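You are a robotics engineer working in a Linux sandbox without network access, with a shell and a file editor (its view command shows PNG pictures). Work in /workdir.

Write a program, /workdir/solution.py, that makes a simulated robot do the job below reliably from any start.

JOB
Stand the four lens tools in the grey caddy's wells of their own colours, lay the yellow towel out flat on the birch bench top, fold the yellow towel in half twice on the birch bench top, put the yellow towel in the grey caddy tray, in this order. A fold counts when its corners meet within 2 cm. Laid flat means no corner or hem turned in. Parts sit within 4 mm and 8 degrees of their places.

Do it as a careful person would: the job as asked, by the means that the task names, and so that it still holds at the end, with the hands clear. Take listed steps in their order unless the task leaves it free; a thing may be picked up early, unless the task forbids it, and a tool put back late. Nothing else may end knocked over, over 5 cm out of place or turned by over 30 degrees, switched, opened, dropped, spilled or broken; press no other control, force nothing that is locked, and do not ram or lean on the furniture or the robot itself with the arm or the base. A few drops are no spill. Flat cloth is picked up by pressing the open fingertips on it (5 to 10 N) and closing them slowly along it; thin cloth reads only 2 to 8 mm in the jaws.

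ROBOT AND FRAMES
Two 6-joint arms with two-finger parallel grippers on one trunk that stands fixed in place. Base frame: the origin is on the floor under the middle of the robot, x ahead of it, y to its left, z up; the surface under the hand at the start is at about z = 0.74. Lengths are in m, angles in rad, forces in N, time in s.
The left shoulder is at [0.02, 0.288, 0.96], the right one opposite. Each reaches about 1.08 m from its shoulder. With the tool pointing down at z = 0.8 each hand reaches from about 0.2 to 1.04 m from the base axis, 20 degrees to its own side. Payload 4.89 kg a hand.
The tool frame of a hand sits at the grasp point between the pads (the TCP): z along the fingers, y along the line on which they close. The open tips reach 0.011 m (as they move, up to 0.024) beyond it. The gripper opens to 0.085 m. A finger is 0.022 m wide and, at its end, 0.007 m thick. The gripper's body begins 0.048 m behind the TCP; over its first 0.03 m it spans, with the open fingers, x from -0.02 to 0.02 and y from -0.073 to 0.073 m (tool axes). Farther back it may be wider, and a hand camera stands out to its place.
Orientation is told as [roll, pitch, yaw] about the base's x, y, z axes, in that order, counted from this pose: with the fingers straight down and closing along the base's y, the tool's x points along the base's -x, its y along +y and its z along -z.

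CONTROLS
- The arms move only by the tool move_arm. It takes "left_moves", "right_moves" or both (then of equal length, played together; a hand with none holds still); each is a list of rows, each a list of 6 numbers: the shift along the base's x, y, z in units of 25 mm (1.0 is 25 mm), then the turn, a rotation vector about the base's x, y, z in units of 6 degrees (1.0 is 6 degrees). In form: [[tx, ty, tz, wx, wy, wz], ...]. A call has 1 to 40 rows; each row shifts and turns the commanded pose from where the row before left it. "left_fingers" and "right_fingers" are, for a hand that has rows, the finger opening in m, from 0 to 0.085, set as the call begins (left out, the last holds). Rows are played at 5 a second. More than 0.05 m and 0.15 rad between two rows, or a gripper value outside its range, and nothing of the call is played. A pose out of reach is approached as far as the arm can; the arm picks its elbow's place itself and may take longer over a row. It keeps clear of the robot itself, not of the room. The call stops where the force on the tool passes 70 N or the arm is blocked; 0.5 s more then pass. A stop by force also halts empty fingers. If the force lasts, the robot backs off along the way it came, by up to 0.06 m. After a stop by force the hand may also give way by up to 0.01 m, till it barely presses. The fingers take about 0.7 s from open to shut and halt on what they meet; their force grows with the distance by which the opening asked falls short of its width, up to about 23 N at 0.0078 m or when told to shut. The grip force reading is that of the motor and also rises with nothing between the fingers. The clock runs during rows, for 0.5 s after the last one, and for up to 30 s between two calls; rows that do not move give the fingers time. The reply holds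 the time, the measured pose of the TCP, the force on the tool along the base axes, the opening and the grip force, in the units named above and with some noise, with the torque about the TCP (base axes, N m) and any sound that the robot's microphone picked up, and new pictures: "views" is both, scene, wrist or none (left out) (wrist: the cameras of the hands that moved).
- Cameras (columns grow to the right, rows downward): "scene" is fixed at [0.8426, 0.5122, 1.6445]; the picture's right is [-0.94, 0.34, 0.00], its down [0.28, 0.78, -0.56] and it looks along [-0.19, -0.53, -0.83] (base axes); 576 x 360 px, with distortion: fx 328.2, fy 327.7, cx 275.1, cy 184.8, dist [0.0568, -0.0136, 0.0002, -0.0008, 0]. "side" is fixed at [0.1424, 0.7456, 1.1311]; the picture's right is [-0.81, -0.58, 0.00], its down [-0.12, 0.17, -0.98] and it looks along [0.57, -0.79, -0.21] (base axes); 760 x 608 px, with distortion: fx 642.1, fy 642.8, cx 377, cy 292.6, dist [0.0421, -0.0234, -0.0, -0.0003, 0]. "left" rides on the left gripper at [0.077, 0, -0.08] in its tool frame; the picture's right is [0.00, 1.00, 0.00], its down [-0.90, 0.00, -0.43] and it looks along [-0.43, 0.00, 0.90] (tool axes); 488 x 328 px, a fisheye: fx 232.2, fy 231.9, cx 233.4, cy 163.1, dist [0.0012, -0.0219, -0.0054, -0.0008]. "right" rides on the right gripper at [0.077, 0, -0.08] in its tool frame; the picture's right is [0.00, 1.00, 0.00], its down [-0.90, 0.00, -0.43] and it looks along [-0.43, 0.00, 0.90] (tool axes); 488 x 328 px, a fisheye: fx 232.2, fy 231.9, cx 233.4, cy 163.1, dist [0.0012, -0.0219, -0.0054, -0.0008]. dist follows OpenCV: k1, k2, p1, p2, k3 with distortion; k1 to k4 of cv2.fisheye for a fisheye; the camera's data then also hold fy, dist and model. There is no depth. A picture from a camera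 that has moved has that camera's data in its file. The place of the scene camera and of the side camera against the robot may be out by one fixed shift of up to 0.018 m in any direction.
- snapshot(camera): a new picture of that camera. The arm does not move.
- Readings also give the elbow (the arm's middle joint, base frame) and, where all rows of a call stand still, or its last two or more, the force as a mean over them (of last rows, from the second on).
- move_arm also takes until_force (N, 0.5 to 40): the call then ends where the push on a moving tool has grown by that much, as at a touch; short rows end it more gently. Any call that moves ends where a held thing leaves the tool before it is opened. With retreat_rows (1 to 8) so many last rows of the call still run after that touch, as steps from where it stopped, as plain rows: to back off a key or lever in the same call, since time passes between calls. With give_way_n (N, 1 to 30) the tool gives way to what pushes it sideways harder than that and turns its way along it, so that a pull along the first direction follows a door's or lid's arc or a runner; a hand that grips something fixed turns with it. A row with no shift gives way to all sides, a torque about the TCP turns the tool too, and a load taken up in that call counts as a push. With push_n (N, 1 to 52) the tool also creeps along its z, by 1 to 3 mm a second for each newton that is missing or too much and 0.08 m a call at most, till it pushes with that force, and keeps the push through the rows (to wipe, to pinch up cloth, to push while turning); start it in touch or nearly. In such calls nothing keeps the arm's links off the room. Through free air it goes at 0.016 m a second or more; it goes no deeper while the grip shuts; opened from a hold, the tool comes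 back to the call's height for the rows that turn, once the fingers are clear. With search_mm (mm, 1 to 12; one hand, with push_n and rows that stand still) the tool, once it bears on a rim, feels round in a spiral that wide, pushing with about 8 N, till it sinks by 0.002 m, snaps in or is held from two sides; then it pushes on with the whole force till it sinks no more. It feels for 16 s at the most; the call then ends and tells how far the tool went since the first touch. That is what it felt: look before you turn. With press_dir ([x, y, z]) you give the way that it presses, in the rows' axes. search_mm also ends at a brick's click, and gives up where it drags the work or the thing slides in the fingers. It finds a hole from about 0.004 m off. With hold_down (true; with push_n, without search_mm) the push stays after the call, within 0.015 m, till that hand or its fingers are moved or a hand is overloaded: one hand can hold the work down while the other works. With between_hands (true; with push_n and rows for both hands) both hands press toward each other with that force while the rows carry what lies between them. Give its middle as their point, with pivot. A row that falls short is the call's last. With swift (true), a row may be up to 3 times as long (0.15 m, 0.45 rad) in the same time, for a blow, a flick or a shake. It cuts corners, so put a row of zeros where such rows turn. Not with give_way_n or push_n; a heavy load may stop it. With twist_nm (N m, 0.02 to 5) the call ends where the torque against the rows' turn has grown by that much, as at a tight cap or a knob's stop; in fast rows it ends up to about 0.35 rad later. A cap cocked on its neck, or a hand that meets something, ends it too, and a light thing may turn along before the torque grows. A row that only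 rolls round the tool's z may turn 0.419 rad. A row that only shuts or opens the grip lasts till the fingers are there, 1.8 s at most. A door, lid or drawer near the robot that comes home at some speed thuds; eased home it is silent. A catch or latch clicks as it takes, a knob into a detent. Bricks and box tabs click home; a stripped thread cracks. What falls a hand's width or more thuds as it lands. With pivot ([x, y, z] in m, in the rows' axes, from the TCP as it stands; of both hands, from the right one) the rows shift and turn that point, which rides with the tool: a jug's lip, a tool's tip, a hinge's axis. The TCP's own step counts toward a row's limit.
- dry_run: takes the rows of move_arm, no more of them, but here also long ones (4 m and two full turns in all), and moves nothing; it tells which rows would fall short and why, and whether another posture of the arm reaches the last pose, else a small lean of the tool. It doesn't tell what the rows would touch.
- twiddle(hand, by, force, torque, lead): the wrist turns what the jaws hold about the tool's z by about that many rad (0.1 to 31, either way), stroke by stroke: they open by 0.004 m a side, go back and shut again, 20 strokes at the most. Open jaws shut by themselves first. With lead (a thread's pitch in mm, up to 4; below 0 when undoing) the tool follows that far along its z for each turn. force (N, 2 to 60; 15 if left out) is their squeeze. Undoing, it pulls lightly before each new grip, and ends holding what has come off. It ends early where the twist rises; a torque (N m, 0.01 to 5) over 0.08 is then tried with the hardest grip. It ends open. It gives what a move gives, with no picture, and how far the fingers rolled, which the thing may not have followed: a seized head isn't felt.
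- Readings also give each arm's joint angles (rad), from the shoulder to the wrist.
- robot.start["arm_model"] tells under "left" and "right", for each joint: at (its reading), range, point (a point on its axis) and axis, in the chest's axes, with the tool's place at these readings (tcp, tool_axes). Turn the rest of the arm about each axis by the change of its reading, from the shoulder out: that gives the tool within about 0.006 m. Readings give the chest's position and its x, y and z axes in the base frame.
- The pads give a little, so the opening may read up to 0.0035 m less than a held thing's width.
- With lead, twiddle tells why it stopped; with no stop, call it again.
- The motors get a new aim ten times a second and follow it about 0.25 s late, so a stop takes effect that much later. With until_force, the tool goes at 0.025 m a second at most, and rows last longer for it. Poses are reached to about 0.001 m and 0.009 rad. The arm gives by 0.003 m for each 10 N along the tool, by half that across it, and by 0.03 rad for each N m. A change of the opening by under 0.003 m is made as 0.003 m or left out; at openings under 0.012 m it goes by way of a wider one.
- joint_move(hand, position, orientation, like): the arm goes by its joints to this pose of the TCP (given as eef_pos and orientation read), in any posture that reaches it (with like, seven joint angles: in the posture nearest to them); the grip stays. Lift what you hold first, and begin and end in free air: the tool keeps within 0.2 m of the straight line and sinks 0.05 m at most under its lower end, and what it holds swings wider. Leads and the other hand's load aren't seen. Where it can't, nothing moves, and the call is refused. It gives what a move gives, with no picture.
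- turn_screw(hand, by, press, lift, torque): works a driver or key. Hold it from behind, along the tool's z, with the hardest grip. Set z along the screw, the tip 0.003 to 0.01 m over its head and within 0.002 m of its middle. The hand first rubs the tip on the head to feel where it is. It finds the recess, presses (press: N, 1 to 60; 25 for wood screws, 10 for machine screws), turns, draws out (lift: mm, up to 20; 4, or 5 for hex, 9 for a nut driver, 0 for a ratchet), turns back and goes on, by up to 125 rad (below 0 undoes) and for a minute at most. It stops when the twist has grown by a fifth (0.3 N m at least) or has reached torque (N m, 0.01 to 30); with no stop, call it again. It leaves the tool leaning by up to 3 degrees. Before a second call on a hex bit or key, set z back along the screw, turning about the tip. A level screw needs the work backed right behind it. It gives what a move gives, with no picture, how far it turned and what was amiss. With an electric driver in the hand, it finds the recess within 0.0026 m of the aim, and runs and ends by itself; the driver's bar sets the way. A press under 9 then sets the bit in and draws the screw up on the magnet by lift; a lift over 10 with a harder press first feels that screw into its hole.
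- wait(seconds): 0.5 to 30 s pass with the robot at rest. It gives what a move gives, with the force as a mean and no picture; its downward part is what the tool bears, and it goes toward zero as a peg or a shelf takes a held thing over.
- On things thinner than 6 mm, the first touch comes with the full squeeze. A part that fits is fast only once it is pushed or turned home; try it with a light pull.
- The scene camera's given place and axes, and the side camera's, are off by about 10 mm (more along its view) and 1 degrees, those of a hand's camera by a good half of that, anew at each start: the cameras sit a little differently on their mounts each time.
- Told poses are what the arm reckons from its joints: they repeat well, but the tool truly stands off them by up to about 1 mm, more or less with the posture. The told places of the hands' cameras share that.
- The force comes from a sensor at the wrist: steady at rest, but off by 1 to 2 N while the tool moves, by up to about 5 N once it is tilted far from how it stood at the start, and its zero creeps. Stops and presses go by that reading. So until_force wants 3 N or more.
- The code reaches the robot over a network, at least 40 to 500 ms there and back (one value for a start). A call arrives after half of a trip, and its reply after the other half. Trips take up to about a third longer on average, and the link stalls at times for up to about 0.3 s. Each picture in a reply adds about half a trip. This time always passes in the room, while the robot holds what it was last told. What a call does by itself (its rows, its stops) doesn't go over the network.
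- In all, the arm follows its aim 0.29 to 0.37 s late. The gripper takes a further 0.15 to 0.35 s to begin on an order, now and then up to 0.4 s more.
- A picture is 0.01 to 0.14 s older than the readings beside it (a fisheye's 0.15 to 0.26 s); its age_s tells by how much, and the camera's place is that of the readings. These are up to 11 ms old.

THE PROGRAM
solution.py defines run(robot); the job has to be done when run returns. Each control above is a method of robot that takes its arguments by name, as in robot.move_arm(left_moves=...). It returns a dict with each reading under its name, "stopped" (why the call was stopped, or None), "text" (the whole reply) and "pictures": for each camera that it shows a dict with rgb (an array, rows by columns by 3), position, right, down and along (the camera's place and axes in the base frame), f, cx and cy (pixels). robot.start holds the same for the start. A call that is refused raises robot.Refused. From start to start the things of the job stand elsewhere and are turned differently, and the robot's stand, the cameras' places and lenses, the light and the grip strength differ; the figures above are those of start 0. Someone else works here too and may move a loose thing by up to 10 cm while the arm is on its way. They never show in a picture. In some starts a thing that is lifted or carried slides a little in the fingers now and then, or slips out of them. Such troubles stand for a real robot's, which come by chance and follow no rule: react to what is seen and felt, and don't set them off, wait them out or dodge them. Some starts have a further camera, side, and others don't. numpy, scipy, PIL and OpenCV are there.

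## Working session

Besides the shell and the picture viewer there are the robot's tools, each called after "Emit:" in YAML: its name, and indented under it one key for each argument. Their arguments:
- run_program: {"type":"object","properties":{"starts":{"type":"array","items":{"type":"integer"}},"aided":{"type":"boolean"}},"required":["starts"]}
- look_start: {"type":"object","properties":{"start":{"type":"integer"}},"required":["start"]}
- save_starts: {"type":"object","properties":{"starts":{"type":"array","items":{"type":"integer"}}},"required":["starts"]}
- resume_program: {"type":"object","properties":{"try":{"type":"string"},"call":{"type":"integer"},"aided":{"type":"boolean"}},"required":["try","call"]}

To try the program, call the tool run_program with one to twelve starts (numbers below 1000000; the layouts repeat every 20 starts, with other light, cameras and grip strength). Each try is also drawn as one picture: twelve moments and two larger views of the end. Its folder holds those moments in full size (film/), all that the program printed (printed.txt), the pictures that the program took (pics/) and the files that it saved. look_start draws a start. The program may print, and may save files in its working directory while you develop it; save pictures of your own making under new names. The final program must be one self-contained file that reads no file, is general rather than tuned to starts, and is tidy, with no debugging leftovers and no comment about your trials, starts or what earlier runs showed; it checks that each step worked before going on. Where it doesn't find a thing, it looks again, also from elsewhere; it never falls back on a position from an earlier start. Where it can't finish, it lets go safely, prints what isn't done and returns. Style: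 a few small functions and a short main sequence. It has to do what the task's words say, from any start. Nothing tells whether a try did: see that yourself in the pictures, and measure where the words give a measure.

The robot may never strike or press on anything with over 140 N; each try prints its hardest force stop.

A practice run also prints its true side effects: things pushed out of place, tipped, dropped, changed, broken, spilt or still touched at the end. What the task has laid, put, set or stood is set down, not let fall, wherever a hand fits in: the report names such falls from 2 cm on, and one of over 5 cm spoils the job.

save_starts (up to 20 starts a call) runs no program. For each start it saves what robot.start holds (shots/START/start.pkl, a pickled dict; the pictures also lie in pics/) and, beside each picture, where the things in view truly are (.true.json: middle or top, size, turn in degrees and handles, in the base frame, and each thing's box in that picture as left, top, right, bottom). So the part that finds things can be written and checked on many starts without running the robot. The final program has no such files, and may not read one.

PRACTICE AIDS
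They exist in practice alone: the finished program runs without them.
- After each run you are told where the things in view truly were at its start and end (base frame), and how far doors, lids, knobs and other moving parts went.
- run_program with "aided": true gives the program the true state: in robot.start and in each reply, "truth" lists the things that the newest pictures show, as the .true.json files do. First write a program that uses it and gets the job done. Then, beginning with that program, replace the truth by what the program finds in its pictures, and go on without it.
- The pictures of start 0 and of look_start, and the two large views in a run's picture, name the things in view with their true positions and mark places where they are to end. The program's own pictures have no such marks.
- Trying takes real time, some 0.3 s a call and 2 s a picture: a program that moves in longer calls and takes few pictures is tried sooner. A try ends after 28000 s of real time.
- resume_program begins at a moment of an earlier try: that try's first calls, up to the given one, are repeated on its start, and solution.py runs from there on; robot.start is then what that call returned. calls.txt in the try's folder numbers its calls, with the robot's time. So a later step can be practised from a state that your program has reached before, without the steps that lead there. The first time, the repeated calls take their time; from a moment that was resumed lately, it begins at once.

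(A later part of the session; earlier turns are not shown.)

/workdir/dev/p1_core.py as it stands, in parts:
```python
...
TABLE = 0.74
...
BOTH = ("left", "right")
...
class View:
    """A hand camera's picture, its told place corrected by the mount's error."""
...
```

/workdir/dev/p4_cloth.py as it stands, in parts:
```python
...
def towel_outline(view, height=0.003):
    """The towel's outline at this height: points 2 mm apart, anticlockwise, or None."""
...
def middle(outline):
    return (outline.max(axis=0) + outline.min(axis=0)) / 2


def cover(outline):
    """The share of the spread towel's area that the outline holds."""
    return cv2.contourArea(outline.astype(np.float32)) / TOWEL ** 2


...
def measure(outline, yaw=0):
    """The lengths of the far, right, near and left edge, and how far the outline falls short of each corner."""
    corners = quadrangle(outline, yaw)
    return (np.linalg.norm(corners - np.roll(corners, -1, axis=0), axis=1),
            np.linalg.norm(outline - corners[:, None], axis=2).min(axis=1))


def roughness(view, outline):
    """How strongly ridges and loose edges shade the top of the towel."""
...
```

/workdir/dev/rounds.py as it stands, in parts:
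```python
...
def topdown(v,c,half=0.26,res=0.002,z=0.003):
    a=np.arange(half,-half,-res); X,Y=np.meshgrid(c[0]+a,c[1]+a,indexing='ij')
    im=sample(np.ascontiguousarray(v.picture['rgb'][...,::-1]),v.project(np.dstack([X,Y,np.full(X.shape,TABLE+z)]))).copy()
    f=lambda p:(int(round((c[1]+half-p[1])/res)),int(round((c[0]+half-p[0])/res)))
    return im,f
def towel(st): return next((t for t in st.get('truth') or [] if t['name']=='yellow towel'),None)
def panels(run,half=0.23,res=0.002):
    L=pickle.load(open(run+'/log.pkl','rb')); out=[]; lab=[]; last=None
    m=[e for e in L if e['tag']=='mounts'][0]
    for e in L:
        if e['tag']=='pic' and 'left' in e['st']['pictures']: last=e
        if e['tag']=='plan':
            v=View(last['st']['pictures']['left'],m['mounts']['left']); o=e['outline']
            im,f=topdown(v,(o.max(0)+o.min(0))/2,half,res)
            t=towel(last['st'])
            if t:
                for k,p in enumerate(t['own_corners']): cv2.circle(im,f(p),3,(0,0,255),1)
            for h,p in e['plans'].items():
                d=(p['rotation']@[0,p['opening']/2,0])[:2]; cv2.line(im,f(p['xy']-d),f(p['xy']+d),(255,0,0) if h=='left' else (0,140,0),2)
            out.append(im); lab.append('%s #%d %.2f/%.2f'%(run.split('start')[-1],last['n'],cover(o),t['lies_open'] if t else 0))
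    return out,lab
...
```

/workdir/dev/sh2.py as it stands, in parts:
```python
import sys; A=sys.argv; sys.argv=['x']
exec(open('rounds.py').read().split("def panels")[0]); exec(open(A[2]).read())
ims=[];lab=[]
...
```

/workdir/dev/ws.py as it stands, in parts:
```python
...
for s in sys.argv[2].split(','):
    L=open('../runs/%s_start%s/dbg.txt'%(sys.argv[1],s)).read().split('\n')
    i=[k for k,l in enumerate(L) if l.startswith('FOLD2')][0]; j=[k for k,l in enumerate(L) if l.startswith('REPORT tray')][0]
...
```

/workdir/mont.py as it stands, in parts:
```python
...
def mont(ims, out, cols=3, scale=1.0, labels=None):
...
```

Emit:
run_program:
  starts: [216,217,218,219,220,221,222,223,224,225,226,227]

```text
start 216: the program ran to its end; ended at 499 s after 211 calls; force stops 0; side effects: none; picture: runs/061_start216/film.png
truly, at the start (base frame, m): blue spray bottle middle [0.528, -0.285, 0.787], turned 103.0 degrees; red blower middle [0.563, -0.187, 0.796], turned -171.0 degrees; green swab tube middle [0.556, -0.424, 0.78], turned -49.0 degrees; orange brush middle [0.574, -0.279, 0.781], turned -81.0 degrees; yellow towel middle [0.747, 0.037, 0.758], its own corners [[0.779, 0.071, 0.741], [0.858, 0.046, 0.755], [0.679, -0.035, 0.741], [0.65, 0.106, 0.742]], 32% lying open; birch bench top top [0.852, 0.2, 0.74], turned -90.0 degrees; grey caddy tray top [0.795, -0.3, 0.744], turned -90.0 degrees; grey caddy middle [0.767, -0.3, 0.753], turned -90.0 degrees; teal t-shirt middle [0.742, 0.413, 0.784], its own corners (two of the hem, then the upper outer ends) [[0.648, 0.405, 0.743], [0.752, 0.431, 0.742], [0.661, 0.284, 0.752], [0.673, 0.472, 0.741]], the middle of its top edge [0.852, 0.381, 0.745], 12% lying open
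truly, at the end (base frame, m): blue spray bottle middle [0.654, -0.216, 0.791], turned 103.0 degrees; red blower middle [0.654, -0.276, 0.8], turned 145.0 degrees; green swab tube middle [0.654, -0.336, 0.784], turned -5.0 degrees; orange brush middle [0.654, -0.388, 0.785], turned -81.0 degrees; yellow towel middle [0.799, -0.315, 0.749], its own corners [[0.876, -0.251, 0.745], [0.875, -0.253, 0.745], [0.875, -0.244, 0.751], [0.878, -0.248, 0.75]], 25% lying open; birch bench top top [0.852, 0.2, 0.74], turned -90.0 degrees; grey caddy tray top [0.795, -0.3, 0.744], turned -90.0 degrees; teal t-shirt middle [0.742, 0.412, 0.784], its own corners (two of the hem, then the upper outer ends) [[0.648, 0.405, 0.743], [0.752, 0.431, 0.742], [0.664, 0.279, 0.752], [0.673, 0.472, 0.741]], the middle of its top edge [0.852, 0.381, 0.745], 12% lying open; folded teal t-shirt middle [0.734, 0.696, 0.769], turned -89.0 degrees; grey caddy middle [0.767, -0.3, 0.753], turned -90.0 degrees; folded teal t-shirt middle [0.751, 0.701, 0.749], turned -91.0 degrees

start 217: the program ran to its end; ended at 1358 s after 607 calls; force stops 0; side effects: none; picture: runs/061_start217/film.png
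truly, at the start (base frame, m): blue spray bottle middle [0.62, -0.241, 0.787], turned -90.0 degrees; red blower middle [0.626, -0.099, 0.796], turned -94.0 degrees; green swab tube middle [0.611, -0.304, 0.78], turned 60.0 degrees; orange brush middle [0.639, -0.165, 0.781], turned -110.0 degrees; yellow towel middle [0.707, 0.179, 0.757], its own corners [[0.732, 0.197, 0.741], [0.818, 0.189, 0.748], [0.632, 0.134, 0.741], [0.561, 0.206, 0.746]], 31% lying open; birch bench top top [0.902, 0.3, 0.74], turned -90.0 degrees; grey caddy tray top [0.845, -0.2, 0.744], turned -90.0 degrees; grey caddy middle [0.817, -0.2, 0.753], turned -90.0 degrees
truly, at the end (base frame, m): blue spray bottle middle [0.704, -0.115, 0.791], turned -89.0 degrees; red blower middle [0.705, -0.177, 0.8], turned -49.0 degrees; green swab tube middle [0.705, -0.237, 0.784], turned 75.0 degrees; orange brush middle [0.705, -0.287, 0.785], turned -110.0 degrees; yellow towel middle [0.851, -0.185, 0.749], its own corners [[0.925, -0.128, 0.746], [0.923, -0.127, 0.745], [0.923, -0.111, 0.756], [0.917, -0.111, 0.769]], 25% lying open; birch bench top top [0.902, 0.3, 0.74], turned -90.0 degrees; grey caddy tray top [0.845, -0.2, 0.744], turned -90.0 degrees; teal t-shirt middle [0.792, 0.513, 0.784], its own corners (two of the hem, then the upper outer ends) [[0.698, 0.505, 0.743], [0.802, 0.531, 0.742], [0.716, 0.375, 0.75], [0.723, 0.572, 0.741]], the middle of its top edge [0.902, 0.481, 0.745], 12% lying open

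start 218: the program ran to its end; ended at 979 s after 447 calls; force stops 0; side effects: none; picture: runs/061_start218/film.png
truly, at the start (base frame, m): blue spray bottle middle [0.447, -0.237, 0.787], turned 105.0 degrees; red blower middle [0.459, -0.072, 0.796], turned 54.0 degrees; green swab tube middle [0.541, -0.351, 0.78], turned -100.0 degrees; orange brush middle [0.473, -0.162, 0.781], turned -114.0 degrees; yellow towel middle [0.582, 0.198, 0.756], its own corners [[0.618, 0.196, 0.741], [0.672, 0.136, 0.745], [0.499, 0.199, 0.741], [0.46, 0.272, 0.741]], 32% lying open; birch bench top top [0.753, 0.3, 0.74], turned -90.0 degrees; grey caddy tray top [0.695, -0.2, 0.744], turned -90.0 degrees; grey caddy middle [0.667, -0.2, 0.753], turned -90.0 degrees
truly, at the end (base frame, m): blue spray bottle middle [0.554, -0.116, 0.791], turned 104.0 degrees; red blower middle [0.555, -0.176, 0.8], turned 9.0 degrees; green swab tube middle [0.554, -0.237, 0.784], turned -84.0 degrees; orange brush middle [0.555, -0.287, 0.785], turned -84.0 degrees; yellow towel middle [0.694, -0.215, 0.749], its own corners [[0.767, -0.147, 0.748], [0.758, -0.133, 0.745], [0.766, -0.136, 0.749], [0.764, -0.138, 0.748]], 25% lying open; birch bench top top [0.753, 0.3, 0.74], turned -90.0 degrees; grey caddy tray top [0.695, -0.2, 0.744], turned -90.0 degrees; teal t-shirt middle [0.642, 0.512, 0.784], its own corners (two of the hem, then the upper outer ends) [[0.548, 0.505, 0.743], [0.652, 0.531, 0.742], [0.562, 0.382, 0.751], [0.573, 0.572, 0.741]], the middle of its top edge [0.752, 0.481, 0.745], 12% lying open; folded teal t-shirt middle [0.634, 0.796, 0.769], turned -89.0 degrees; grey caddy middle [0.667, -0.2, 0.753], turned -90.0 degrees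; folded teal t-shirt middle [0.651, 0.801, 0.749], turned -91.0 degrees

start 219: the program ran to its end; ended at 517 s after 233 calls; force stops 0; side effects: none; picture: runs/061_start219/film.png
truly, at the start (base frame, m): blue spray bottle middle [0.574, -0.162, 0.787], turned -99.0 degrees; red blower middle [0.561, -0.027, 0.796], turned -90.0 degrees; green swab tube middle [0.59, -0.261, 0.78], turned -160.0 degrees; orange brush middle [0.593, -0.111, 0.781], turned -78.0 degrees; yellow towel middle [0.72, 0.178, 0.76], its own corners [[0.748, 0.201, 0.741], [0.843, 0.174, 0.76], [0.631, 0.149, 0.741], [0.636, 0.214, 0.741]], 27% lying open; birch bench top top [0.852, 0.35, 0.74], turned -90.0 degrees; grey caddy tray top [0.795, -0.15, 0.744], turned -90.0 degrees; grey caddy middle [0.767, -0.15, 0.753], turned -90.0 degrees; teal t-shirt middle [0.742, 0.563, 0.784], its own corners (two of the hem, then the upper outer ends) [[0.648, 0.555, 0.743], [0.752, 0.581, 0.742], [0.661, 0.434, 0.752], [0.673, 0.622, 0.741]], the middle of its top edge [0.852, 0.531, 0.745], 12% lying open
truly, at the end (base frame, m): blue spray bottle middle [0.654, -0.067, 0.791], turned -100.0 degrees; red blower middle [0.654, -0.126, 0.8], turned -134.0 degrees; green swab tube middle [0.654, -0.186, 0.784], turned 156.0 degrees; orange brush middle [0.653, -0.239, 0.785], turned -78.0 degrees; yellow towel middle [0.802, -0.161, 0.749], its own corners [[0.875, -0.087, 0.745], [0.872, -0.085, 0.752], [0.879, -0.095, 0.746], [0.877, -0.09, 0.745]], 24% lying open; birch bench top top [0.852, 0.35, 0.74], turned -90.0 degrees; grey caddy tray top [0.795, -0.15, 0.744], turned -90.0 degrees; teal t-shirt middle [0.742, 0.563, 0.784], its own corners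 (two of the hem, then the upper outer ends) [[0.648, 0.555, 0.743], [0.752, 0.581, 0.742], [0.661, 0.434, 0.752], [0.673, 0.622, 0.741]], the middle of its top edge [0.852, 0.531, 0.745], 12% lying open

start 220: the program ran to its end; ended at 522 s after 200 calls; force stops 0; side effects: none; picture: runs/061_start220/film.png
truly, at the start (base frame, m): blue spray bottle middle [0.579, -0.445, 0.787], turned 146.0 degrees; red blower middle [0.56, -0.194, 0.796], turned 10.0 degrees; green swab tube middle [0.591, -0.333, 0.78], turned -180.0 degrees; orange brush middle [0.577, -0.288, 0.781], turned -118.0 degrees; yellow towel middle [0.748, 0.044, 0.758], its own corners [[0.78, 0.047, 0.741], [0.851, 0.005, 0.751], [0.65, 0.012, 0.741], [0.66, 0.116, 0.747]], 25% lying open; birch bench top top [0.852, 0.2, 0.74], turned -90.0 degrees; grey caddy tray top [0.795, -0.3, 0.744], turned -90.0 degrees; grey caddy middle [0.767, -0.3, 0.753], turned -90.0 degrees; teal t-shirt middle [0.742, 0.413, 0.784], its own corners (two of the hem, then the upper outer ends) [[0.648, 0.405, 0.743], [0.752, 0.431, 0.742], [0.661, 0.284, 0.752], [0.673, 0.472, 0.741]], the middle of its top edge [0.852, 0.381, 0.745], 12% lying open
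truly, at the end (base frame, m): blue spray bottle middle [0.653, -0.216, 0.791], turned 146.0 degrees; red blower middle [0.653, -0.275, 0.8], turned -34.0 degrees; green swab tube middle [0.654, -0.335, 0.784], turned -121.0 degrees; orange brush middle [0.655, -0.388, 0.785], turned -118.0 degrees; yellow towel middle [0.804, -0.288, 0.749], its own corners [[0.877, -0.228, 0.745], [0.877, -0.219, 0.751], [0.878, -0.232, 0.745], [0.878, -0.23, 0.745]], 25% lying open; birch bench top top [0.852, 0.2, 0.74], turned -90.0 degrees; grey caddy tray top [0.795, -0.3, 0.744], turned -90.0 degrees; teal t-shirt middle [0.742, 0.412, 0.784], its own corners (two of the hem, then the upper outer ends) [[0.648, 0.405, 0.743], [0.752, 0.431, 0.742], [0.664, 0.277, 0.752], [0.673, 0.472, 0.741]], the middle of its top edge [0.852, 0.381, 0.745], 12% lying open; folded teal t-shirt middle [0.734, 0.696, 0.769], turned -89.0 degrees; grey caddy middle [0.767, -0.3, 0.753], turned -90.0 degrees; folded teal t-shirt middle [0.751, 0.701, 0.749], turned -91.0 degrees

start 221: the program ran to its end; ended at 471 s after 189 calls; force stops 0; side effects: none; picture: runs/061_start221/film.png
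truly, at the start (base frame, m): blue spray bottle middle [0.624, -0.303, 0.787], turned -115.0 degrees; red blower middle [0.62, -0.122, 0.796], turned -154.0 degrees; green swab tube middle [0.622, -0.372, 0.78], turned -126.0 degrees; orange brush middle [0.64, -0.255, 0.781], turned -79.0 degrees; yellow towel middle [0.816, 0.103, 0.758], its own corners [[0.836, 0.12, 0.744], [0.921, 0.109, 0.75], [0.759, 0.018, 0.741], [0.718, 0.115, 0.741]], 26% lying open; birch bench top top [0.902, 0.25, 0.74], turned -90.0 degrees; grey caddy tray top [0.845, -0.25, 0.744], turned -90.0 degrees; grey caddy middle [0.817, -0.25, 0.753], turned -90.0 degrees
truly, at the end (base frame, m): blue spray bottle middle [0.704, -0.166, 0.791], turned -114.0 degrees; red blower middle [0.705, -0.226, 0.8], turned -109.0 degrees; green swab tube middle [0.705, -0.286, 0.784], turned -126.0 degrees; orange brush middle [0.705, -0.337, 0.785], turned -79.0 degrees; yellow towel middle [0.849, -0.236, 0.748], its own corners [[0.919, -0.159, 0.745], [0.923, -0.165, 0.745], [0.921, -0.174, 0.745], [0.917, -0.159, 0.747]], 25% lying open; birch bench top top [0.902, 0.25, 0.74], turned -90.0 degrees; grey caddy tray top [0.845, -0.25, 0.744], turned -90.0 degrees; teal t-shirt middle [0.792, 0.462, 0.784], its own corners (two of the hem, then the upper outer ends) [[0.698, 0.455, 0.743], [0.802, 0.481, 0.742], [0.715, 0.327, 0.751], [0.723, 0.522, 0.741]], the middle of its top edge [0.902, 0.431, 0.745], 12% lying open

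start 222: the program ran to its end; ended at 893 s after 344 calls; force stops 0; side effects: none; picture: runs/061_start222/film.png
truly, at the start (base frame, m): blue spray bottle middle [0.581, -0.374, 0.787], turned 29.0 degrees; red blower middle [0.516, -0.244, 0.796], turned 41.0 degrees; green swab tube middle [0.515, -0.105, 0.78], turned -79.0 degrees; orange brush middle [0.496, -0.151, 0.781], turned -84.0 degrees; yellow towel middle [0.654, 0.147, 0.758], its own corners [[0.68, 0.182, 0.741], [0.768, 0.156, 0.756], [0.586, 0.022, 0.741], [0.56, 0.18, 0.741]], 28% lying open; birch bench top top [0.802, 0.3, 0.74], turned -90.0 degrees; grey caddy tray top [0.745, -0.2, 0.744], turned -90.0 degrees; grey caddy middle [0.717, -0.2, 0.753], turned -90.0 degrees
truly, at the end (base frame, m): blue spray bottle middle [0.604, -0.117, 0.791], turned 31.0 degrees; red blower middle [0.603, -0.175, 0.8], turned 83.0 degrees; green swab tube middle [0.604, -0.235, 0.784], turned -35.0 degrees; orange brush middle [0.604, -0.287, 0.785], turned -84.0 degrees; yellow towel middle [0.748, -0.208, 0.749], its own corners [[0.828, -0.145, 0.745], [0.821, -0.133, 0.757], [0.826, -0.137, 0.749], [0.825, -0.14, 0.745]], 26% lying open; birch bench top top [0.802, 0.3, 0.74], turned -90.0 degrees; grey caddy tray top [0.745, -0.2, 0.744], turned -90.0 degrees; teal t-shirt middle [0.692, 0.513, 0.784], its own corners (two of the hem, then the upper outer ends) [[0.598, 0.505, 0.743], [0.702, 0.531, 0.742], [0.619, 0.367, 0.748], [0.623, 0.572, 0.741]], the middle of its top edge [0.802, 0.481, 0.745], 12% lying open; folded teal t-shirt middle [0.683, 0.796, 0.769], turned -89.0 degrees; grey caddy middle [0.717, -0.2, 0.753], turned -90.0 degrees

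start 223: the program ran to its end; ended at 552 s after 236 calls; force stops 0; side effects: none; picture: runs/061_start223/film.png
truly, at the start (base frame, m): blue spray bottle middle [0.567, -0.195, 0.787], turned -32.0 degrees; red blower middle [0.585, -0.023, 0.796], turned 179.0 degrees; green swab tube middle [0.59, -0.264, 0.78], turned 180.0 degrees; orange brush middle [0.575, -0.099, 0.781], turned -94.0 degrees; yellow towel middle [0.667, 0.254, 0.759], its own corners [[0.696, 0.252, 0.741], [0.749, 0.202, 0.744], [0.563, 0.22, 0.741], [0.621, 0.34, 0.741]], 24% lying open; birch bench top top [0.853, 0.35, 0.74], turned -90.0 degrees; grey caddy tray top [0.795, -0.15, 0.744], turned -90.0 degrees; grey caddy middle [0.767, -0.15, 0.753], turned -90.0 degrees; teal t-shirt middle [0.742, 0.563, 0.784], its own corners (two of the hem, then the upper outer ends) [[0.648, 0.555, 0.743], [0.752, 0.581, 0.742], [0.661, 0.434, 0.752], [0.673, 0.622, 0.741]], the middle of its top edge [0.852, 0.531, 0.745], 12% lying open
truly, at the end (base frame, m): blue spray bottle middle [0.653, -0.065, 0.791], turned -33.0 degrees; red blower middle [0.654, -0.126, 0.8], turned 135.0 degrees; green swab tube middle [0.655, -0.186, 0.784], turned 166.0 degrees; orange brush middle [0.654, -0.238, 0.785], turned -94.0 degrees; yellow towel middle [0.8, -0.137, 0.749], its own corners [[0.876, -0.067, 0.745], [0.875, -0.066, 0.746], [0.874, -0.064, 0.746], [0.879, -0.081, 0.745]], 25% lying open; birch bench top top [0.853, 0.35, 0.74], turned -90.0 degrees; grey caddy tray top [0.795, -0.15, 0.744], turned -90.0 degrees; teal t-shirt middle [0.742, 0.562, 0.784], its own corners (two of the hem, then the upper outer ends) [[0.648, 0.555, 0.743], [0.752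, 0.581, 0.742], [0.665, 0.427, 0.752], [0.673, 0.622, 0.741]], the middle of its top edge [0.852, 0.531, 0.745], 12% lying open

start 224: the program ran to its end; ended at 427 s after 187 calls; force stops 0; side effects: none; picture: runs/061_start224/film.png
truly, at the start (base frame, m): blue spray bottle middle [0.556, -0.333, 0.787], turned -176.0 degrees; red blower middle [0.569, -0.17, 0.796], turned -176.0 degrees; green swab tube middle [0.551, -0.411, 0.78], turned -61.0 degrees; orange brush middle [0.593, -0.272, 0.781], turned -114.0 degrees; yellow towel middle [0.723, 0.033, 0.758], its own corners [[0.747, 0.05, 0.741], [0.834, 0.034, 0.756], [0.656, -0.053, 0.741], [0.617, 0.055, 0.741]], 28% lying open; birch bench top top [0.852, 0.2, 0.74], turned -90.0 degrees; grey caddy tray top [0.795, -0.3, 0.744], turned -90.0 degrees; grey caddy middle [0.767, -0.3, 0.753], turned -90.0 degrees; teal t-shirt middle [0.742, 0.413, 0.784], its own corners (two of the hem, then the upper outer ends) [[0.648, 0.405, 0.743], [0.752, 0.431, 0.742], [0.661, 0.284, 0.752], [0.673, 0.472, 0.741]], the middle of its top edge [0.852, 0.381, 0.745], 12% lying open
truly, at the end (base frame, m): blue spray bottle middle [0.655, -0.216, 0.791], turned -176.0 degrees; red blower middle [0.654, -0.275, 0.8], turned 140.0 degrees; green swab tube middle [0.655, -0.335, 0.784], turned -103.0 degrees; orange brush middle [0.655, -0.387, 0.785], turned -111.0 degrees; yellow towel middle [0.798, -0.29, 0.75], its own corners [[0.868, -0.225, 0.753], [0.868, -0.228, 0.747], [0.871, -0.232, 0.747], [0.87, -0.223, 0.754]], 25% lying open; birch bench top top [0.852, 0.2, 0.74], turned -90.0 degrees; grey caddy tray top [0.795, -0.3, 0.744], turned -90.0 degrees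; teal t-shirt middle [0.742, 0.413, 0.784], its own corners (two of the hem, then the upper outer ends) [[0.648, 0.405, 0.743], [0.752, 0.431, 0.742], [0.663, 0.28, 0.751], [0.673, 0.472, 0.741]], the middle of its top edge [0.852, 0.381, 0.745], 12% lying open; folded teal t-shirt middle [0.733, 0.696, 0.769], turned -89.0 degrees; folded teal t-shirt middle [0.75, 0.701, 0.749], turned -91.0 degrees; grey caddy middle [0.767, -0.3, 0.753], turned -90.0 degrees

start 225: the program ran to its end; ended at 1293 s after 551 calls; force stops 0; side effects: none; picture: runs/061_start225/film.png
truly, at the start (base frame, m): blue spray bottle middle [0.498, -0.359, 0.787], turned -147.0 degrees; red blower middle [0.517, -0.24, 0.796], turned -113.0 degrees; green swab tube middle [0.528, -0.421, 0.78], turned -19.0 degrees; orange brush middle [0.544, -0.307, 0.781], turned -71.0 degrees; yellow towel middle [0.67, 0.032, 0.76], its own corners [[0.704, 0.076, 0.741], [0.78, 0.033, 0.76], [0.614, -0.057, 0.741], [0.579, 0.068, 0.741]], 28% lying open; birch bench top top [0.802, 0.15, 0.74], turned -90.0 degrees; grey caddy tray top [0.745, -0.35, 0.744], turned -90.0 degrees; grey caddy middle [0.717, -0.35, 0.753], turned -90.0 degrees; teal t-shirt middle [0.692, 0.363, 0.784], its own corners (two of the hem, then the upper outer ends) [[0.598, 0.355, 0.743], [0.702, 0.381, 0.742], [0.611, 0.234, 0.752], [0.623, 0.422, 0.741]], the middle of its top edge [0.802, 0.331, 0.745], 12% lying open
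truly, at the end (base frame, m): blue spray bottle middle [0.604, -0.266, 0.791], turned -146.0 degrees; red blower middle [0.605, -0.326, 0.8], turned -68.0 degrees; green swab tube middle [0.604, -0.386, 0.784], turned -55.0 degrees; orange brush middle [0.604, -0.438, 0.785], turned -70.0 degrees; yellow towel middle [0.751, -0.368, 0.749], its own corners [[0.825, -0.291, 0.756], [0.823, -0.302, 0.745], [0.821, -0.3, 0.745], [0.826, -0.296, 0.753]], 25% lying open; birch bench top top [0.802, 0.15, 0.74], turned -90.0 degrees; grey caddy tray top [0.745, -0.35, 0.744], turned -90.0 degrees; teal t-shirt middle [0.692, 0.363, 0.784], its own corners (two of the hem, then the upper outer ends) [[0.598, 0.355, 0.743], [0.702, 0.381, 0.742], [0.613, 0.231, 0.751], [0.623, 0.422, 0.741]], the middle of its top edge [0.802, 0.331, 0.745], 12% lying open; folded teal t-shirt middle [0.684, 0.646, 0.769], turned -89.0 degrees; folded teal t-shirt middle [0.701, 0.651, 0.749], turned -91.0 degrees; grey caddy middle [0.717, -0.35, 0.753], turned -90.0 degrees

start 226: the program ran to its end; ended at 1837 s after 790 calls; force stops 0; side effects: none; picture: runs/061_start226/film.png
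truly, at the start (base frame, m): blue spray bottle middle [0.492, -0.368, 0.787], turned 42.0 degrees; red blower middle [0.525, -0.203, 0.796], turned 33.0 degrees; green swab tube middle [0.49, -0.42, 0.78], turned 91.0 degrees; orange brush middle [0.54, -0.318, 0.781], turned -95.0 degrees; yellow towel middle [0.718, 0.05, 0.76], its own corners [[0.724, 0.072, 0.741], [0.812, 0.045, 0.741], [0.651, -0.032, 0.741], [0.612, 0.084, 0.742]], 27% lying open; birch bench top top [0.802, 0.2, 0.74], turned -90.0 degrees; grey caddy tray top [0.745, -0.3, 0.744], turned -90.0 degrees; teal t-shirt middle [0.692, 0.413, 0.784], its own corners (two of the hem, then the upper outer ends) [[0.598, 0.405, 0.743], [0.702, 0.431, 0.742], [0.611, 0.284, 0.752], [0.623, 0.472, 0.741]], the middle of its top edge [0.802, 0.381, 0.745], 12% lying open; grey caddy middle [0.717, -0.3, 0.753], turned -90.0 degrees
truly, at the end (base frame, m): blue spray bottle middle [0.604, -0.217, 0.791], turned 42.0 degrees; red blower middle [0.605, -0.275, 0.8], turned -11.0 degrees; green swab tube middle [0.605, -0.336, 0.784], turned 151.0 degrees; orange brush middle [0.603, -0.388, 0.785], turned -96.0 degrees; yellow towel middle [0.638, 0.084, 0.743], its own corners [[0.809, 0.221, 0.741], [0.529, 0.197, 0.741], [0.482, -0.048, 0.743], [0.771, -0.082, 0.742]], 92% lying open; birch bench top top [0.802, 0.2, 0.74], turned -90.0 degrees; grey caddy tray top [0.745, -0.3, 0.744], turned -90.0 degrees; teal t-shirt middle [0.692, 0.413, 0.784], its own corners (two of the hem, then the upper outer ends) [[0.598, 0.405, 0.743], [0.702, 0.431, 0.742], [0.614, 0.281, 0.749], [0.623, 0.472, 0.741]], the middle of its top edge [0.802, 0.381, 0.745], 12% lying open; folded teal t-shirt middle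 [0.683, 0.696, 0.769], turned -89.0 degrees; grey caddy middle [0.717, -0.3, 0.753], turned -90.0 degrees; folded teal t-shirt middle [0.7, 0.701, 0.749], turned -91.0 degrees
Not done: the towel (the towel could not be laid flat).

start 227: the program ran to its end; ended at 470 s after 208 calls; force stops 0; side effects: none; picture: runs/061_start227/film.png
truly, at the start (base frame, m): blue spray bottle middle [0.64, -0.453, 0.787], turned -164.0 degrees; red blower middle [0.596, -0.245, 0.796], turned -165.0 degrees; green swab tube middle [0.58, -0.427, 0.78], turned 161.0 degrees; orange brush middle [0.636, -0.33, 0.781], turned -130.0 degrees; yellow towel middle [0.738, 0.058, 0.758], its own corners [[0.756, 0.068, 0.741], [0.841, 0.018, 0.758], [0.65, -0.002, 0.741], [0.621, 0.106, 0.741]], 28% lying open; birch bench top top [0.902, 0.15, 0.74], turned -90.0 degrees; grey caddy tray top [0.845, -0.35, 0.744], turned -90.0 degrees; grey caddy middle [0.817, -0.35, 0.753], turned -90.0 degrees; teal t-shirt middle [0.792, 0.363, 0.784], its own corners (two of the hem, then the upper outer ends) [[0.698, 0.355, 0.743], [0.802, 0.381, 0.742], [0.711, 0.234, 0.752], [0.723, 0.422, 0.741]], the middle of its top edge [0.902, 0.331, 0.745], 12% lying open
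truly, at the end (base frame, m): blue spray bottle middle [0.704, -0.267, 0.791], turned -164.0 degrees; red blower middle [0.705, -0.327, 0.8], turned -121.0 degrees; green swab tube middle [0.705, -0.386, 0.784], turned 117.0 degrees; orange brush middle [0.704, -0.439, 0.785], turned -130.0 degrees; yellow towel middle [0.848, -0.36, 0.749], its own corners [[0.925, -0.284, 0.746], [0.922, -0.287, 0.745], [0.924, -0.297, 0.745], [0.923, -0.285, 0.748]], 26% lying open; birch bench top top [0.902, 0.15, 0.74], turned -90.0 degrees; grey caddy tray top [0.845, -0.35, 0.744], turned -90.0 degrees; teal t-shirt middle [0.792, 0.363, 0.784], its own corners (two of the hem, then the upper outer ends) [[0.698, 0.355, 0.743], [0.802, 0.381, 0.742], [0.715, 0.228, 0.751], [0.723, 0.422, 0.741]], the middle of its top edge [0.902, 0.331, 0.745], 12% lying open; folded teal t-shirt middle [0.783, 0.646, 0.769], turned -89.0 degrees; folded teal t-shirt middle [0.8, 0.651, 0.749], turned -91.0 degrees; grey caddy middle [0.817, -0.35, 0.753], turned -90.0 degrees
```

```bash
cd /workdir/runs; ls 061_start226; ls 061_start226/pics | wc -l; ls 061_start226/pics | sed -n 40,52p; cat 061_start226/pics/$(ls 061_start226/pics | grep json | sed -n 30p) | head -c 700; echo; sed -n 100,104p 061_start226/calls.txt; cat ../mont.py; python3 - <<'E'
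import numpy as np,itertools
D={216:[[0.876,-0.251,0.745],[0.875,-0.253,0.745],[0.875,-0.244,0.751],[0.878,-0.248,0.75]],
217:[[0.925,-0.128,0.746],[0.923,-0.127,0.745],[0.923,-0.111,0.756],[0.917,-0.111,0.769]],
218:[[0.767,-0.147,0.748],[0.758,-0.133,0.745],[0.766,-0.136,0.749],[0.764,-0.138,0.748]],
219:[[0.875,-0.087,0.745],[0.872,-0.085,0.752],[0.879,-0.095,0.746],[0.877,-0.09,0.745]],
220:[[0.877,-0.228,0.745],[0.877,-0.219,0.751],[0.878,-0.232,0.745],[0.878,-0.23,0.745]],
221:[[0.919,-0.159,0.745],[0.923,-0.165,0.745],[0.921,-0.174,0.745],[0.917,-0.159,0.747]],
222:[[0.828,-0.145,0.745],[0.821,-0.133,0.757],[0.826,-0.137,0.749],[0.825,-0.14,0.745]],
223:[[0.876,-0.067,0.745],[0.875,-0.066,0.746],[0.874,-0.064,0.746],[0.879,-0.081,0.745]],
224:[[0.868,-0.225,0.753],[0.868,-0.228,0.747],[0.871,-0.232,0.747],[0.87,-0.223,0.754]],
225:[[0.825,-0.291,0.756],[0.823,-0.302,0.745],[0.821,-0.3,0.745],[0.826,-0.296,0.753]],
227:[[0.925,-0.284,0.746],[0.922,-0.287,0.745],[0.924,-0.297,0.745],[0.923,-0.285,0.748]]}
for s,c in D.items():
    c=np.array(c); print(s,*[round(1000*max(np.linalg.norm((a-b)[:k]) for a,b in itertools.combinations(c,2)),1) for k in (3,2)])
E
```

```text
calls.txt
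film
film.png
pics
printed.txt
solution.py
498
025_right.png
032_right.json
032_right.png
035_right.json
035_right.png
038_right.json
038_right.png
040_right.json
040_right.png
044_right.json
044_right.png
051_right.json
051_right.png
{"position": [0.5496, -0.2235, 0.8921], "right": [0.7034, 0.7107, 0.0083], "down": [0.6378, -0.6363, 0.4339], "along": [0.3137, -0.2999, -0.9009], "f": 232.2, "cx": 233.4, "cy": 163.1, "fy": 231.9, "dist": [0.0012, -0.0219, -0.0054, -0.0008], "model": "fisheye", "age_s": 0.207}
100 244.6 s move_arm
101 246.2 s move_arm
102 248.0 s move_arm
103 250.5 s move_arm
104 252.9 s move_arm
import sys, numpy as np, cv2
def mont(ims, out, cols=3, scale=1.0, labels=None):
    ims=[cv2.imread(i) if isinstance(i,str) else i for i in ims]
    h=max(i.shape[0] for i in ims); w=max(i.shape[1] for i in ims)
    rows=(len(ims)+cols-1)//cols
    M=np.zeros((rows*h,cols*w,3),np.uint8)
    for k,i in enumerate(ims):
        if i.ndim==2: i=cv2.cvtColor(i,cv2.COLOR_GRAY2BGR)
        i=i.copy()
        if labels: cv2.putText(i,str(labels[k]),(3,14),0,0.5,(255,0,255),1,cv2.LINE_AA)
        M[(k//cols)*h:(k//cols)*h+i.shape[0],(k%cols)*w:(k%cols)*w+i.shape[1]]=i
    if scale!=1: M=cv2.resize(M,None,fx=scale,fy=scale,interpolation=cv2.INTER_CUBIC if scale>1 else cv2.INTER_AREA)
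    cv2.imwrite(out,M)
if __name__=='__main__':
    mont(sys.argv[4:],sys.argv[1],int(sys.argv[2]),float(sys.argv[3]),[a.split('/')[-1][:-4] for a in sys.argv[4:]])
216 10.8 9.0
217 29.7 18.8
218 16.9 16.6
219 13.6 12.2
220 14.4 13.0
221 15.7 15.5
222 18.4 13.9
223 17.7 17.7
224 11.4 9.1
225 15.7 11.2
227 13.1 13.0
```

```bash
cd /workdir/dev; cat > un.py <<'E'
import sys; A=sys.argv; sys.argv=['x']
exec(open('rounds.py').read().split("def panels")[0])
import json
def states(run):
    for f in sorted(glob.glob(run+'/pics/*.json')):
        n,cam=f.split('/')[-1][:-5].split('_')[:2]
        if cam not in BOTH or not n.isdigit(): continue
        p=json.load(open(f))
        if int(n)<50 or p['along'][2]>-0.8: continue
        if not ((cam=='left' and p['position'][2]>1.05) or (cam=='right' and 1.03<p['position'][2]<1.08 and abs(p['right'][1])>0.99 and p['position'][0]>0.66 and p['along'][0]<0.33)): continue
        p['rgb']=cv2.imread(f[:-4]+'png')[...,::-1]; v=View(p,np.zeros(6)); o=towel_outline(v)
        if o is None: continue
        yield int(n),cam,v,o
if __name__=='__main__':
  for s in A[1].split(','):
    run=glob.glob('../runs/%s_start%s'%(A[2] if len(A)>2 else '061',s))[0]; ims=[];lab=[]; out=[]
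    for n,cam,v,o in states(run):
        c=cover(o); h=v.place[2]-TABLE; sd,g=measure(o)
        t='%d %s%.2f'%(n,'T' if cam=='right' else 'f' if h<0.42 else '',c)
        if cam=='right' or h<0.42 or c>0.95: t+=' s%s g%s r%.3f'%((1000*sd).round().astype(int).tolist(),(1000*g).round().astype(int).tolist(),roughness(v,o))
        out.append(t.replace(', ',','))
        ims.append(topdown(v,middle(o),0.2 if c>0.4 or (cam=='left' and h>0.42) else 0.12,0.002 if c>0.4 or (cam=='left' and h>0.42) else 0.0012)[0][:200,:200]); lab.append('%d %.2f'%(n,c))
    print(s,' | '.join(out)); mont(ims,'/tmp/u%s.png'%s,9,0.87,lab)
E
timeout 280 python3 un.py 226 & timeout 280 python3 un.py 217 & timeout 280 python3 un.py 225 & timeout 280 python3 un.py 218,222 & wait
```

```text
225 88 0.27 | 107 0.70 | 131 0.78 | 138 0.67 | 145 1.02 s[311,316,317,318] g[3,7,8,5] r0.027 | 157 1.02 s[311,314,318,318] g[5,5,5,5] r0.024 | 176 f0.51 s[159,305,157,321] g[5,0,3,12] r0.019 | 197 f0.27 s[160,162,162,161] g[2,2,3,3] r0.026 | 213 f0.27 s[161,161,161,162] g[3,2,3,4] r0.031 | 220 f0.21 s[163,125,158,128] g[4,3,8,7] r0.022 | 270 0.11 | 271 0.11 | 285 0.12 | 286 0.13 | 300 0.23 | 316 0.24 | 318 0.24 | 334 0.35 | 350 0.28 | 351 0.27 | 367 0.52 | 368 0.51 | 384 0.47 | 400 0.35 | 401 0.35 | 417 0.68 | 432 0.70 | 448 0.69 | 464 0.70 | 485 0.77 | 491 0.67 | 498 1.00 s[308,317,314,316] g[2,5,4,37] r0.025 | 504 1.01 s[314,317,312,315] g[3,7,4,11] r0.021 | 521 f0.52 s[161,315,158,323] g[10,3,6,14] r0.025 | 541 f0.27 s[160,163,162,162] g[5,3,3,3] r0.023 | 556 f0.27 s[160,161,160,163] g[5,3,4,4] r0.027 | 563 f0.20 s[161,120,161,128] g[4,3,5,8] r0.021 | 603 T0.25 s[160,158,145,161] g[5,3,2,7] r0.033 | 608 T0.25 s[156,157,151,161] g[4,2,1,7] r0.027
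217 76 0.28 | 95 0.33 | 113 0.64 | 134 0.23 | 151 0.44 | 168 0.57 | 185 0.46 | 202 0.39 | 203 0.39 | 220 0.46 | 236 0.28 | 237 0.28 | 253 0.32 | 270 0.64 | 286 0.75 | 292 0.63 | 299 0.92 | 320 0.75 | 327 0.62 | 333 0.93 | 349 0.90 | 355 0.70 | 362 0.93 | 373 0.94 | 390 f0.47 s[152,304,151,299] g[6,1,9,6] r0.022 | 409 f0.24 s[154,153,152,149] g[6,3,3,2] r0.030 | 424 f0.25 s[163,158,151,153] g[6,13,2,3] r0.025 | 431 f0.20 s[163,132,153,121] g[6,7,7,6] r0.017 | 452 0.26 | 468 0.21 | 483 0.49 | 499 0.66 | 520 0.75 | 526 0.64 | 532 0.94 | 544 0.94 | 565 0.90 | 571 0.72 | 577 0.94 | 583 0.94 | 600 f0.46 s[148,307,149,295] g[2,3,10,11] r0.032 | 618 f0.24 s[152,154,153,155] g[5,3,3,3] r0.023 | 633 f0.24 s[152,155,153,154] g[3,3,2,3] r0.023 | 640 f0.20 s[153,130,151,129] g[4,3,6,6] r0.020
226 87 0.27 | 105 0.26 | 107 0.26 | 125 0.47 | 142 0.43 | 144 0.42 | 161 0.77 | 167 0.69 | 174 1.01 s[311,315,314,313] g[5,7,6,1] r0.020 | 181 1.01 s[312,316,314,313] g[4,7,5,2] r0.020 | 199 f0.51 s[150,314,162,320] g[4,2,4,8] r0.020 | 221 f0.27 s[158,160,162,163] g[4,1,3,7] r0.025 | 236 f0.26 s[158,162,162,162] g[3,1,3,7] r0.020 | 244 f0.22 s[160,133,161,133] g[2,1,6,9] r0.017 | 269 T0.27 s[169,156,162,159] g[4,8,4,2] r0.023 | 270 0.27 | 285 0.22 | 287 0.21 | 303 0.21 | 319 0.21 | 335 0.21 | 351 0.36 | 367 0.27 | 388 0.26 | 389 0.26 | 405 0.31 | 406 0.31 | 422 0.38 | 438 0.29 | 453 0.21 | 454 0.20 | 470 0.21 | 486 0.35 | 507 0.45 | 522 0.72 | 523 0.72 | 530 0.67 | 536 0.99 s[307,307,312,318] g[1,13,4,16] r0.030 | 552 0.81 | 558 0.70 | 564 0.99 s[317,312,303,314] g[4,11,6,4] r0.029 | 585 0.90 | 591 0.76 | 597 1.01 s[310,317,314,315] g[3,1,18,5] r0.023 | 603 1.01 s[314,317,313,314] g[3,3,10,5] r0.024 | 620 f0.51 s[159,315,161,310] g[3,4,4,8] r0.027 | 640 f0.27 s[163,162,161,161] g[8,2,3,2] r0.018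 | 655 f0.27 s[163,162,162,164] g[6,3,2,4] r0.019 | 662 f0.24 s[172,122,159,164] g[14,2,2,4] r0.035 | 667 f0.23 s[172,118,159,162] g[14,3,3,5] r0.034 | 672 f0.23 s[172,117,159,162] g[14,3,3,5] r0.036 | 676 0.23 | 678 0.23 | 693 0.20 | 694 0.20 | 710 0.19 | 725 0.17 | 738 0.13 | 740 0.13 | 753 0.18 | 754 0.17 | 767 0.21 | 768 0.21 | 784 0.22 | 799 0.54 | 815 0.68 | 830 0.74 | 836 0.65 | 842 0.97 s[311,314,296,316] g[30,7,8,8] r0.030
218 81 0.32 | 100 0.40 | 118 0.34 | 135 0.70 | 153 0.72 | 170 0.72 | 171 0.72 | 188 0.72 | 205 0.67 | 206 0.68 | 222 0.49 | 224 0.48 | 240 0.70 | 241 0.70 | 258 0.86 | 264 0.68 | 271 0.91 | 287 0.73 | 303 0.66 | 319 0.40 | 320 0.40 | 336 0.36 | 352 0.25 | 353 0.25 | 369 0.72 | 385 0.91 | 392 0.71 | 398 1.03 s[315,313,318,321] g[9,2,8,6] r0.034 | 409 1.04 s[319,313,319,320] g[11,3,2,7] r0.031 | 426 f0.53 s[163,325,159,321] g[4,2,2,3] r0.021 | 448 f0.28 s[164,164,162,164] g[7,2,2,1] r0.027 | 463 f0.28 s[164,163,161,170] g[6,3,2,4] r0.024 | 470 f0.23 s[164,136,162,140] g[3,3,6,7] r0.021 | 495 T0.25 s[159,156,153,158] g[6,2,2,5] r0.030 | 500 T0.25 s[154,156,155,157] g[4,2,1,6] r0.028
222 85 0.26 | 103 0.60 | 121 0.66 | 139 0.34 | 156 0.61 | 173 0.84 | 180 0.69 | 187 1.02 s[315,318,314,317] g[2,15,5,10] r0.013 | 209 0.98 s[321,308,298,317] g[12,8,5,11] r0.019 | 216 0.78 | 223 1.03 s[317,318,315,317] g[12,3,8,6] r0.014 | 239 0.99 s[320,309,302,318] g[5,18,13,13] r0.024 | 246 0.79 | 252 1.02 s[313,316,316,319] g[1,14,6,11] r0.013 | 274 0.98 s[324,309,292,318] g[12,8,16,7] r0.020 | 280 0.79 | 287 1.03 s[315,317,316,320] g[9,2,8,7] r0.014 | 304 1.03 s[319,314,315,320] g[3,3,4,6] r0.015 | 321 f0.52 s[161,326,162,305] g[5,2,6,7] r0.015 | 342 f0.26 s[159,161,163,158] g[3,3,3,3] r0.017 | 357 f0.26 s[159,161,163,158] g[3,3,3,4] r0.016 | 364 f0.22 s[162,138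,160,135] g[3,3,7,6] r0.013 | 388 T0.26 s[162,159,157,159] g[7,1,1,2] r0.021 | 394 T0.26 s[158,160,156,159] g[6,1,0,2] r0.021
```

View /tmp/u226.png

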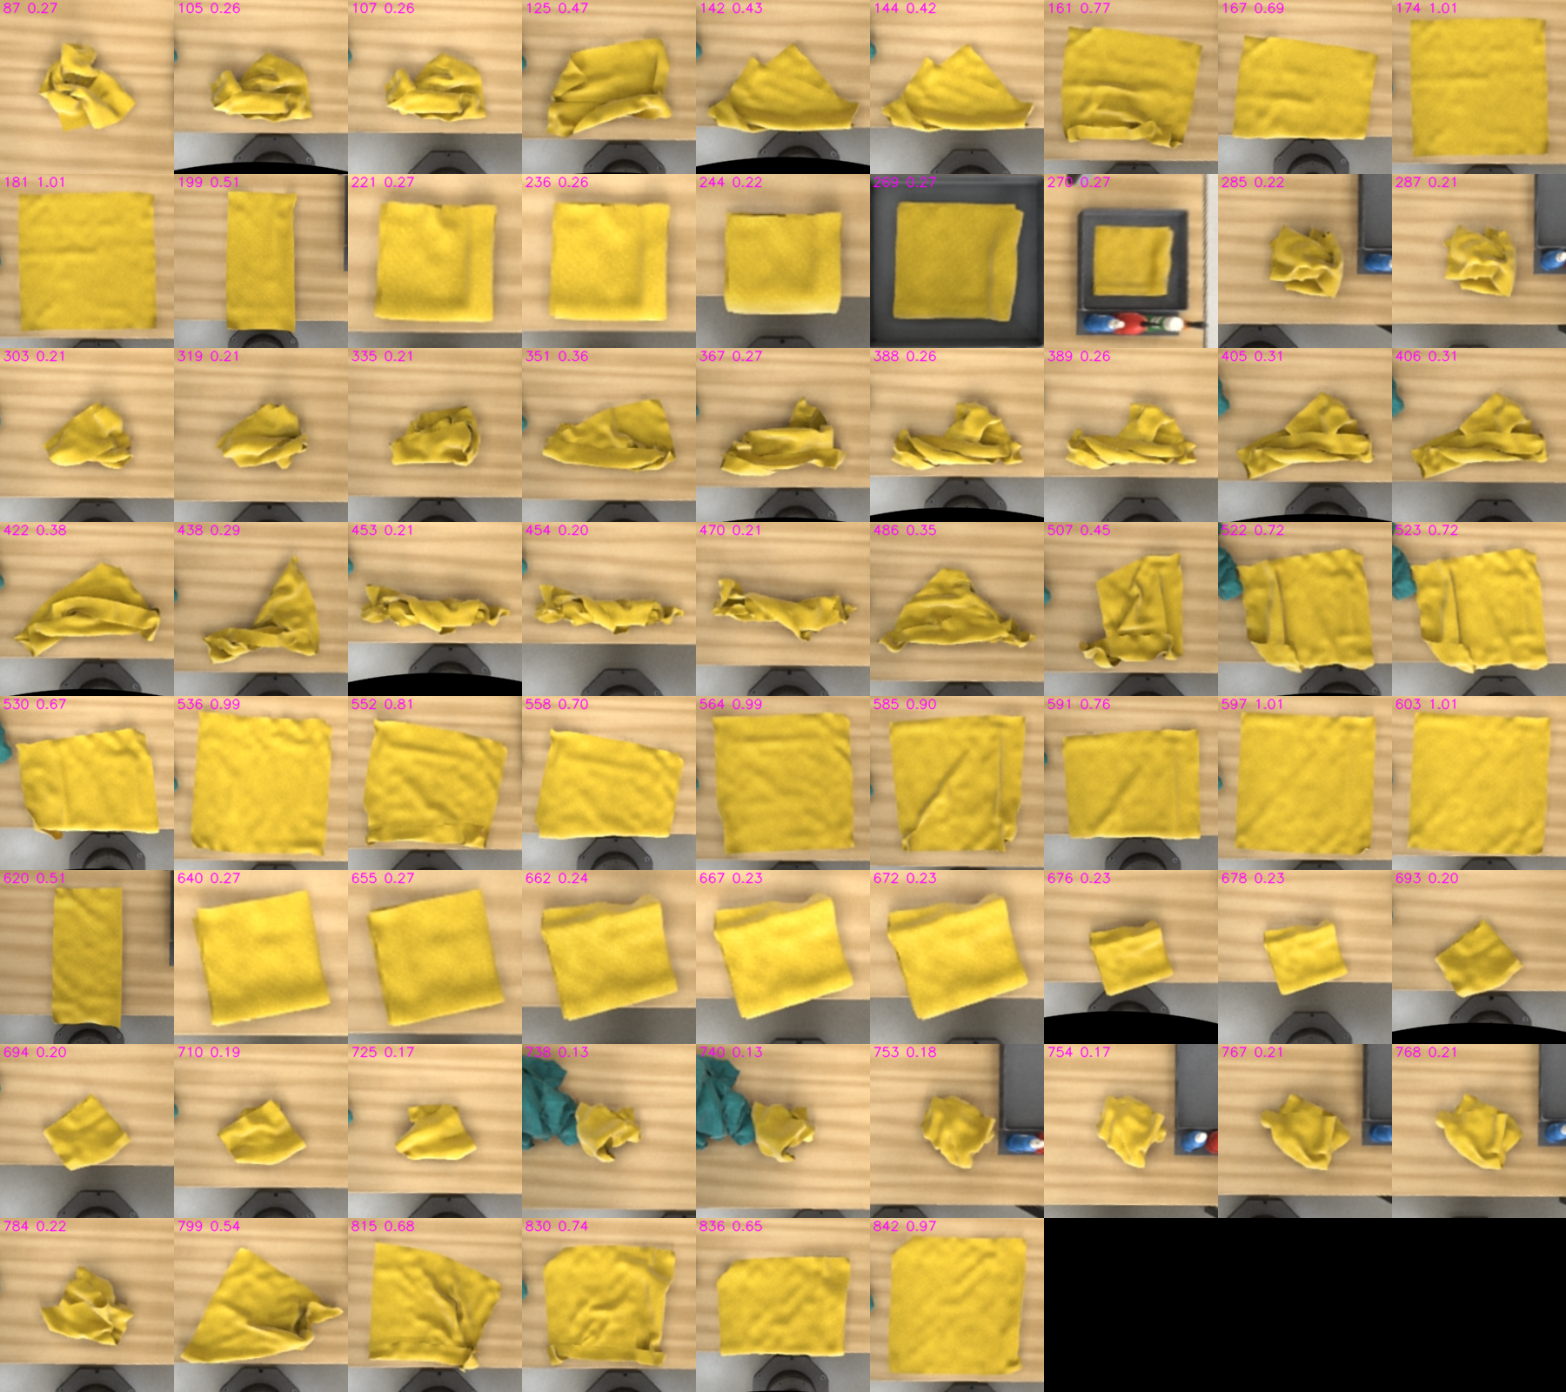

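```bash
cd /workdir/runs; sed -n '221,270p' 061_start225/calls.txt | awk '{printf "%s:%s%s ",$1,$2,($4=="move_arm"?"":$4)}'; echo; ls 061_start225/pics | grep png | awk -F_ '$1>=213 && $1<=290' | tr '\n' ' '; echo; ls 061_start217/pics | grep png | awk -F_ '($1>=424 && $1<=455) || $1>=633' | tr '\n' ' '; ls 061_start217/film
```

```text
221:508.3 222:509.9 223:511.9 224:513.7 225:515.2 226:519.2 227:521.7 228:523.9 229:527.1 230:530.0 231:532.5 232:535.4 233:536.8 234:538.0 235:540.9 236:542.8 237:545.8 238:547.5 239:549.1 240:552.1 241:554.6 242:557.8 243:562.0 244:564.9 245:567.3 246:570.5 247:571.9 248:573.0 249:575.9 250:577.5 251:580.5 252:582.3 253:583.9 254:587.6 255:592.6 256:595.6 257:598.0 258:602.2 259:603.6 260:606.3 261:608.3 262:609.8 263:612.4 264:613.8 265:617.6 266:619.2 267:621.3 268:622.9 269:627.6 270:630.0 
213_left.png 213_right.png 214_right.png 215_right.png 220_left.png 220_right.png 270_left.png 270_right.png 271_left.png 271_right.png 273_left.png 285_left.png 285_right.png 286_left.png 286_right.png 288_right.png 
424_left.png 424_right.png 425_right.png 426_right.png 431_left.png 431_right.png 451_right.png 452_left.png 452_right.png 453_right.png 454_left.png 454_right.png 633_left.png 633_right.png 634_right.png 635_right.png 640_left.png 640_right.png 659_right.png 665_right.png 666_right.png 667_right.png 00_0s.png
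01_50s.png
02_86s.png
03_147s.png
04_209s.png
05_333s.png
06_459s.png
07_674s.png
08_791s.png
09_982s.png
10_1148s.png
11_1358s.png
```

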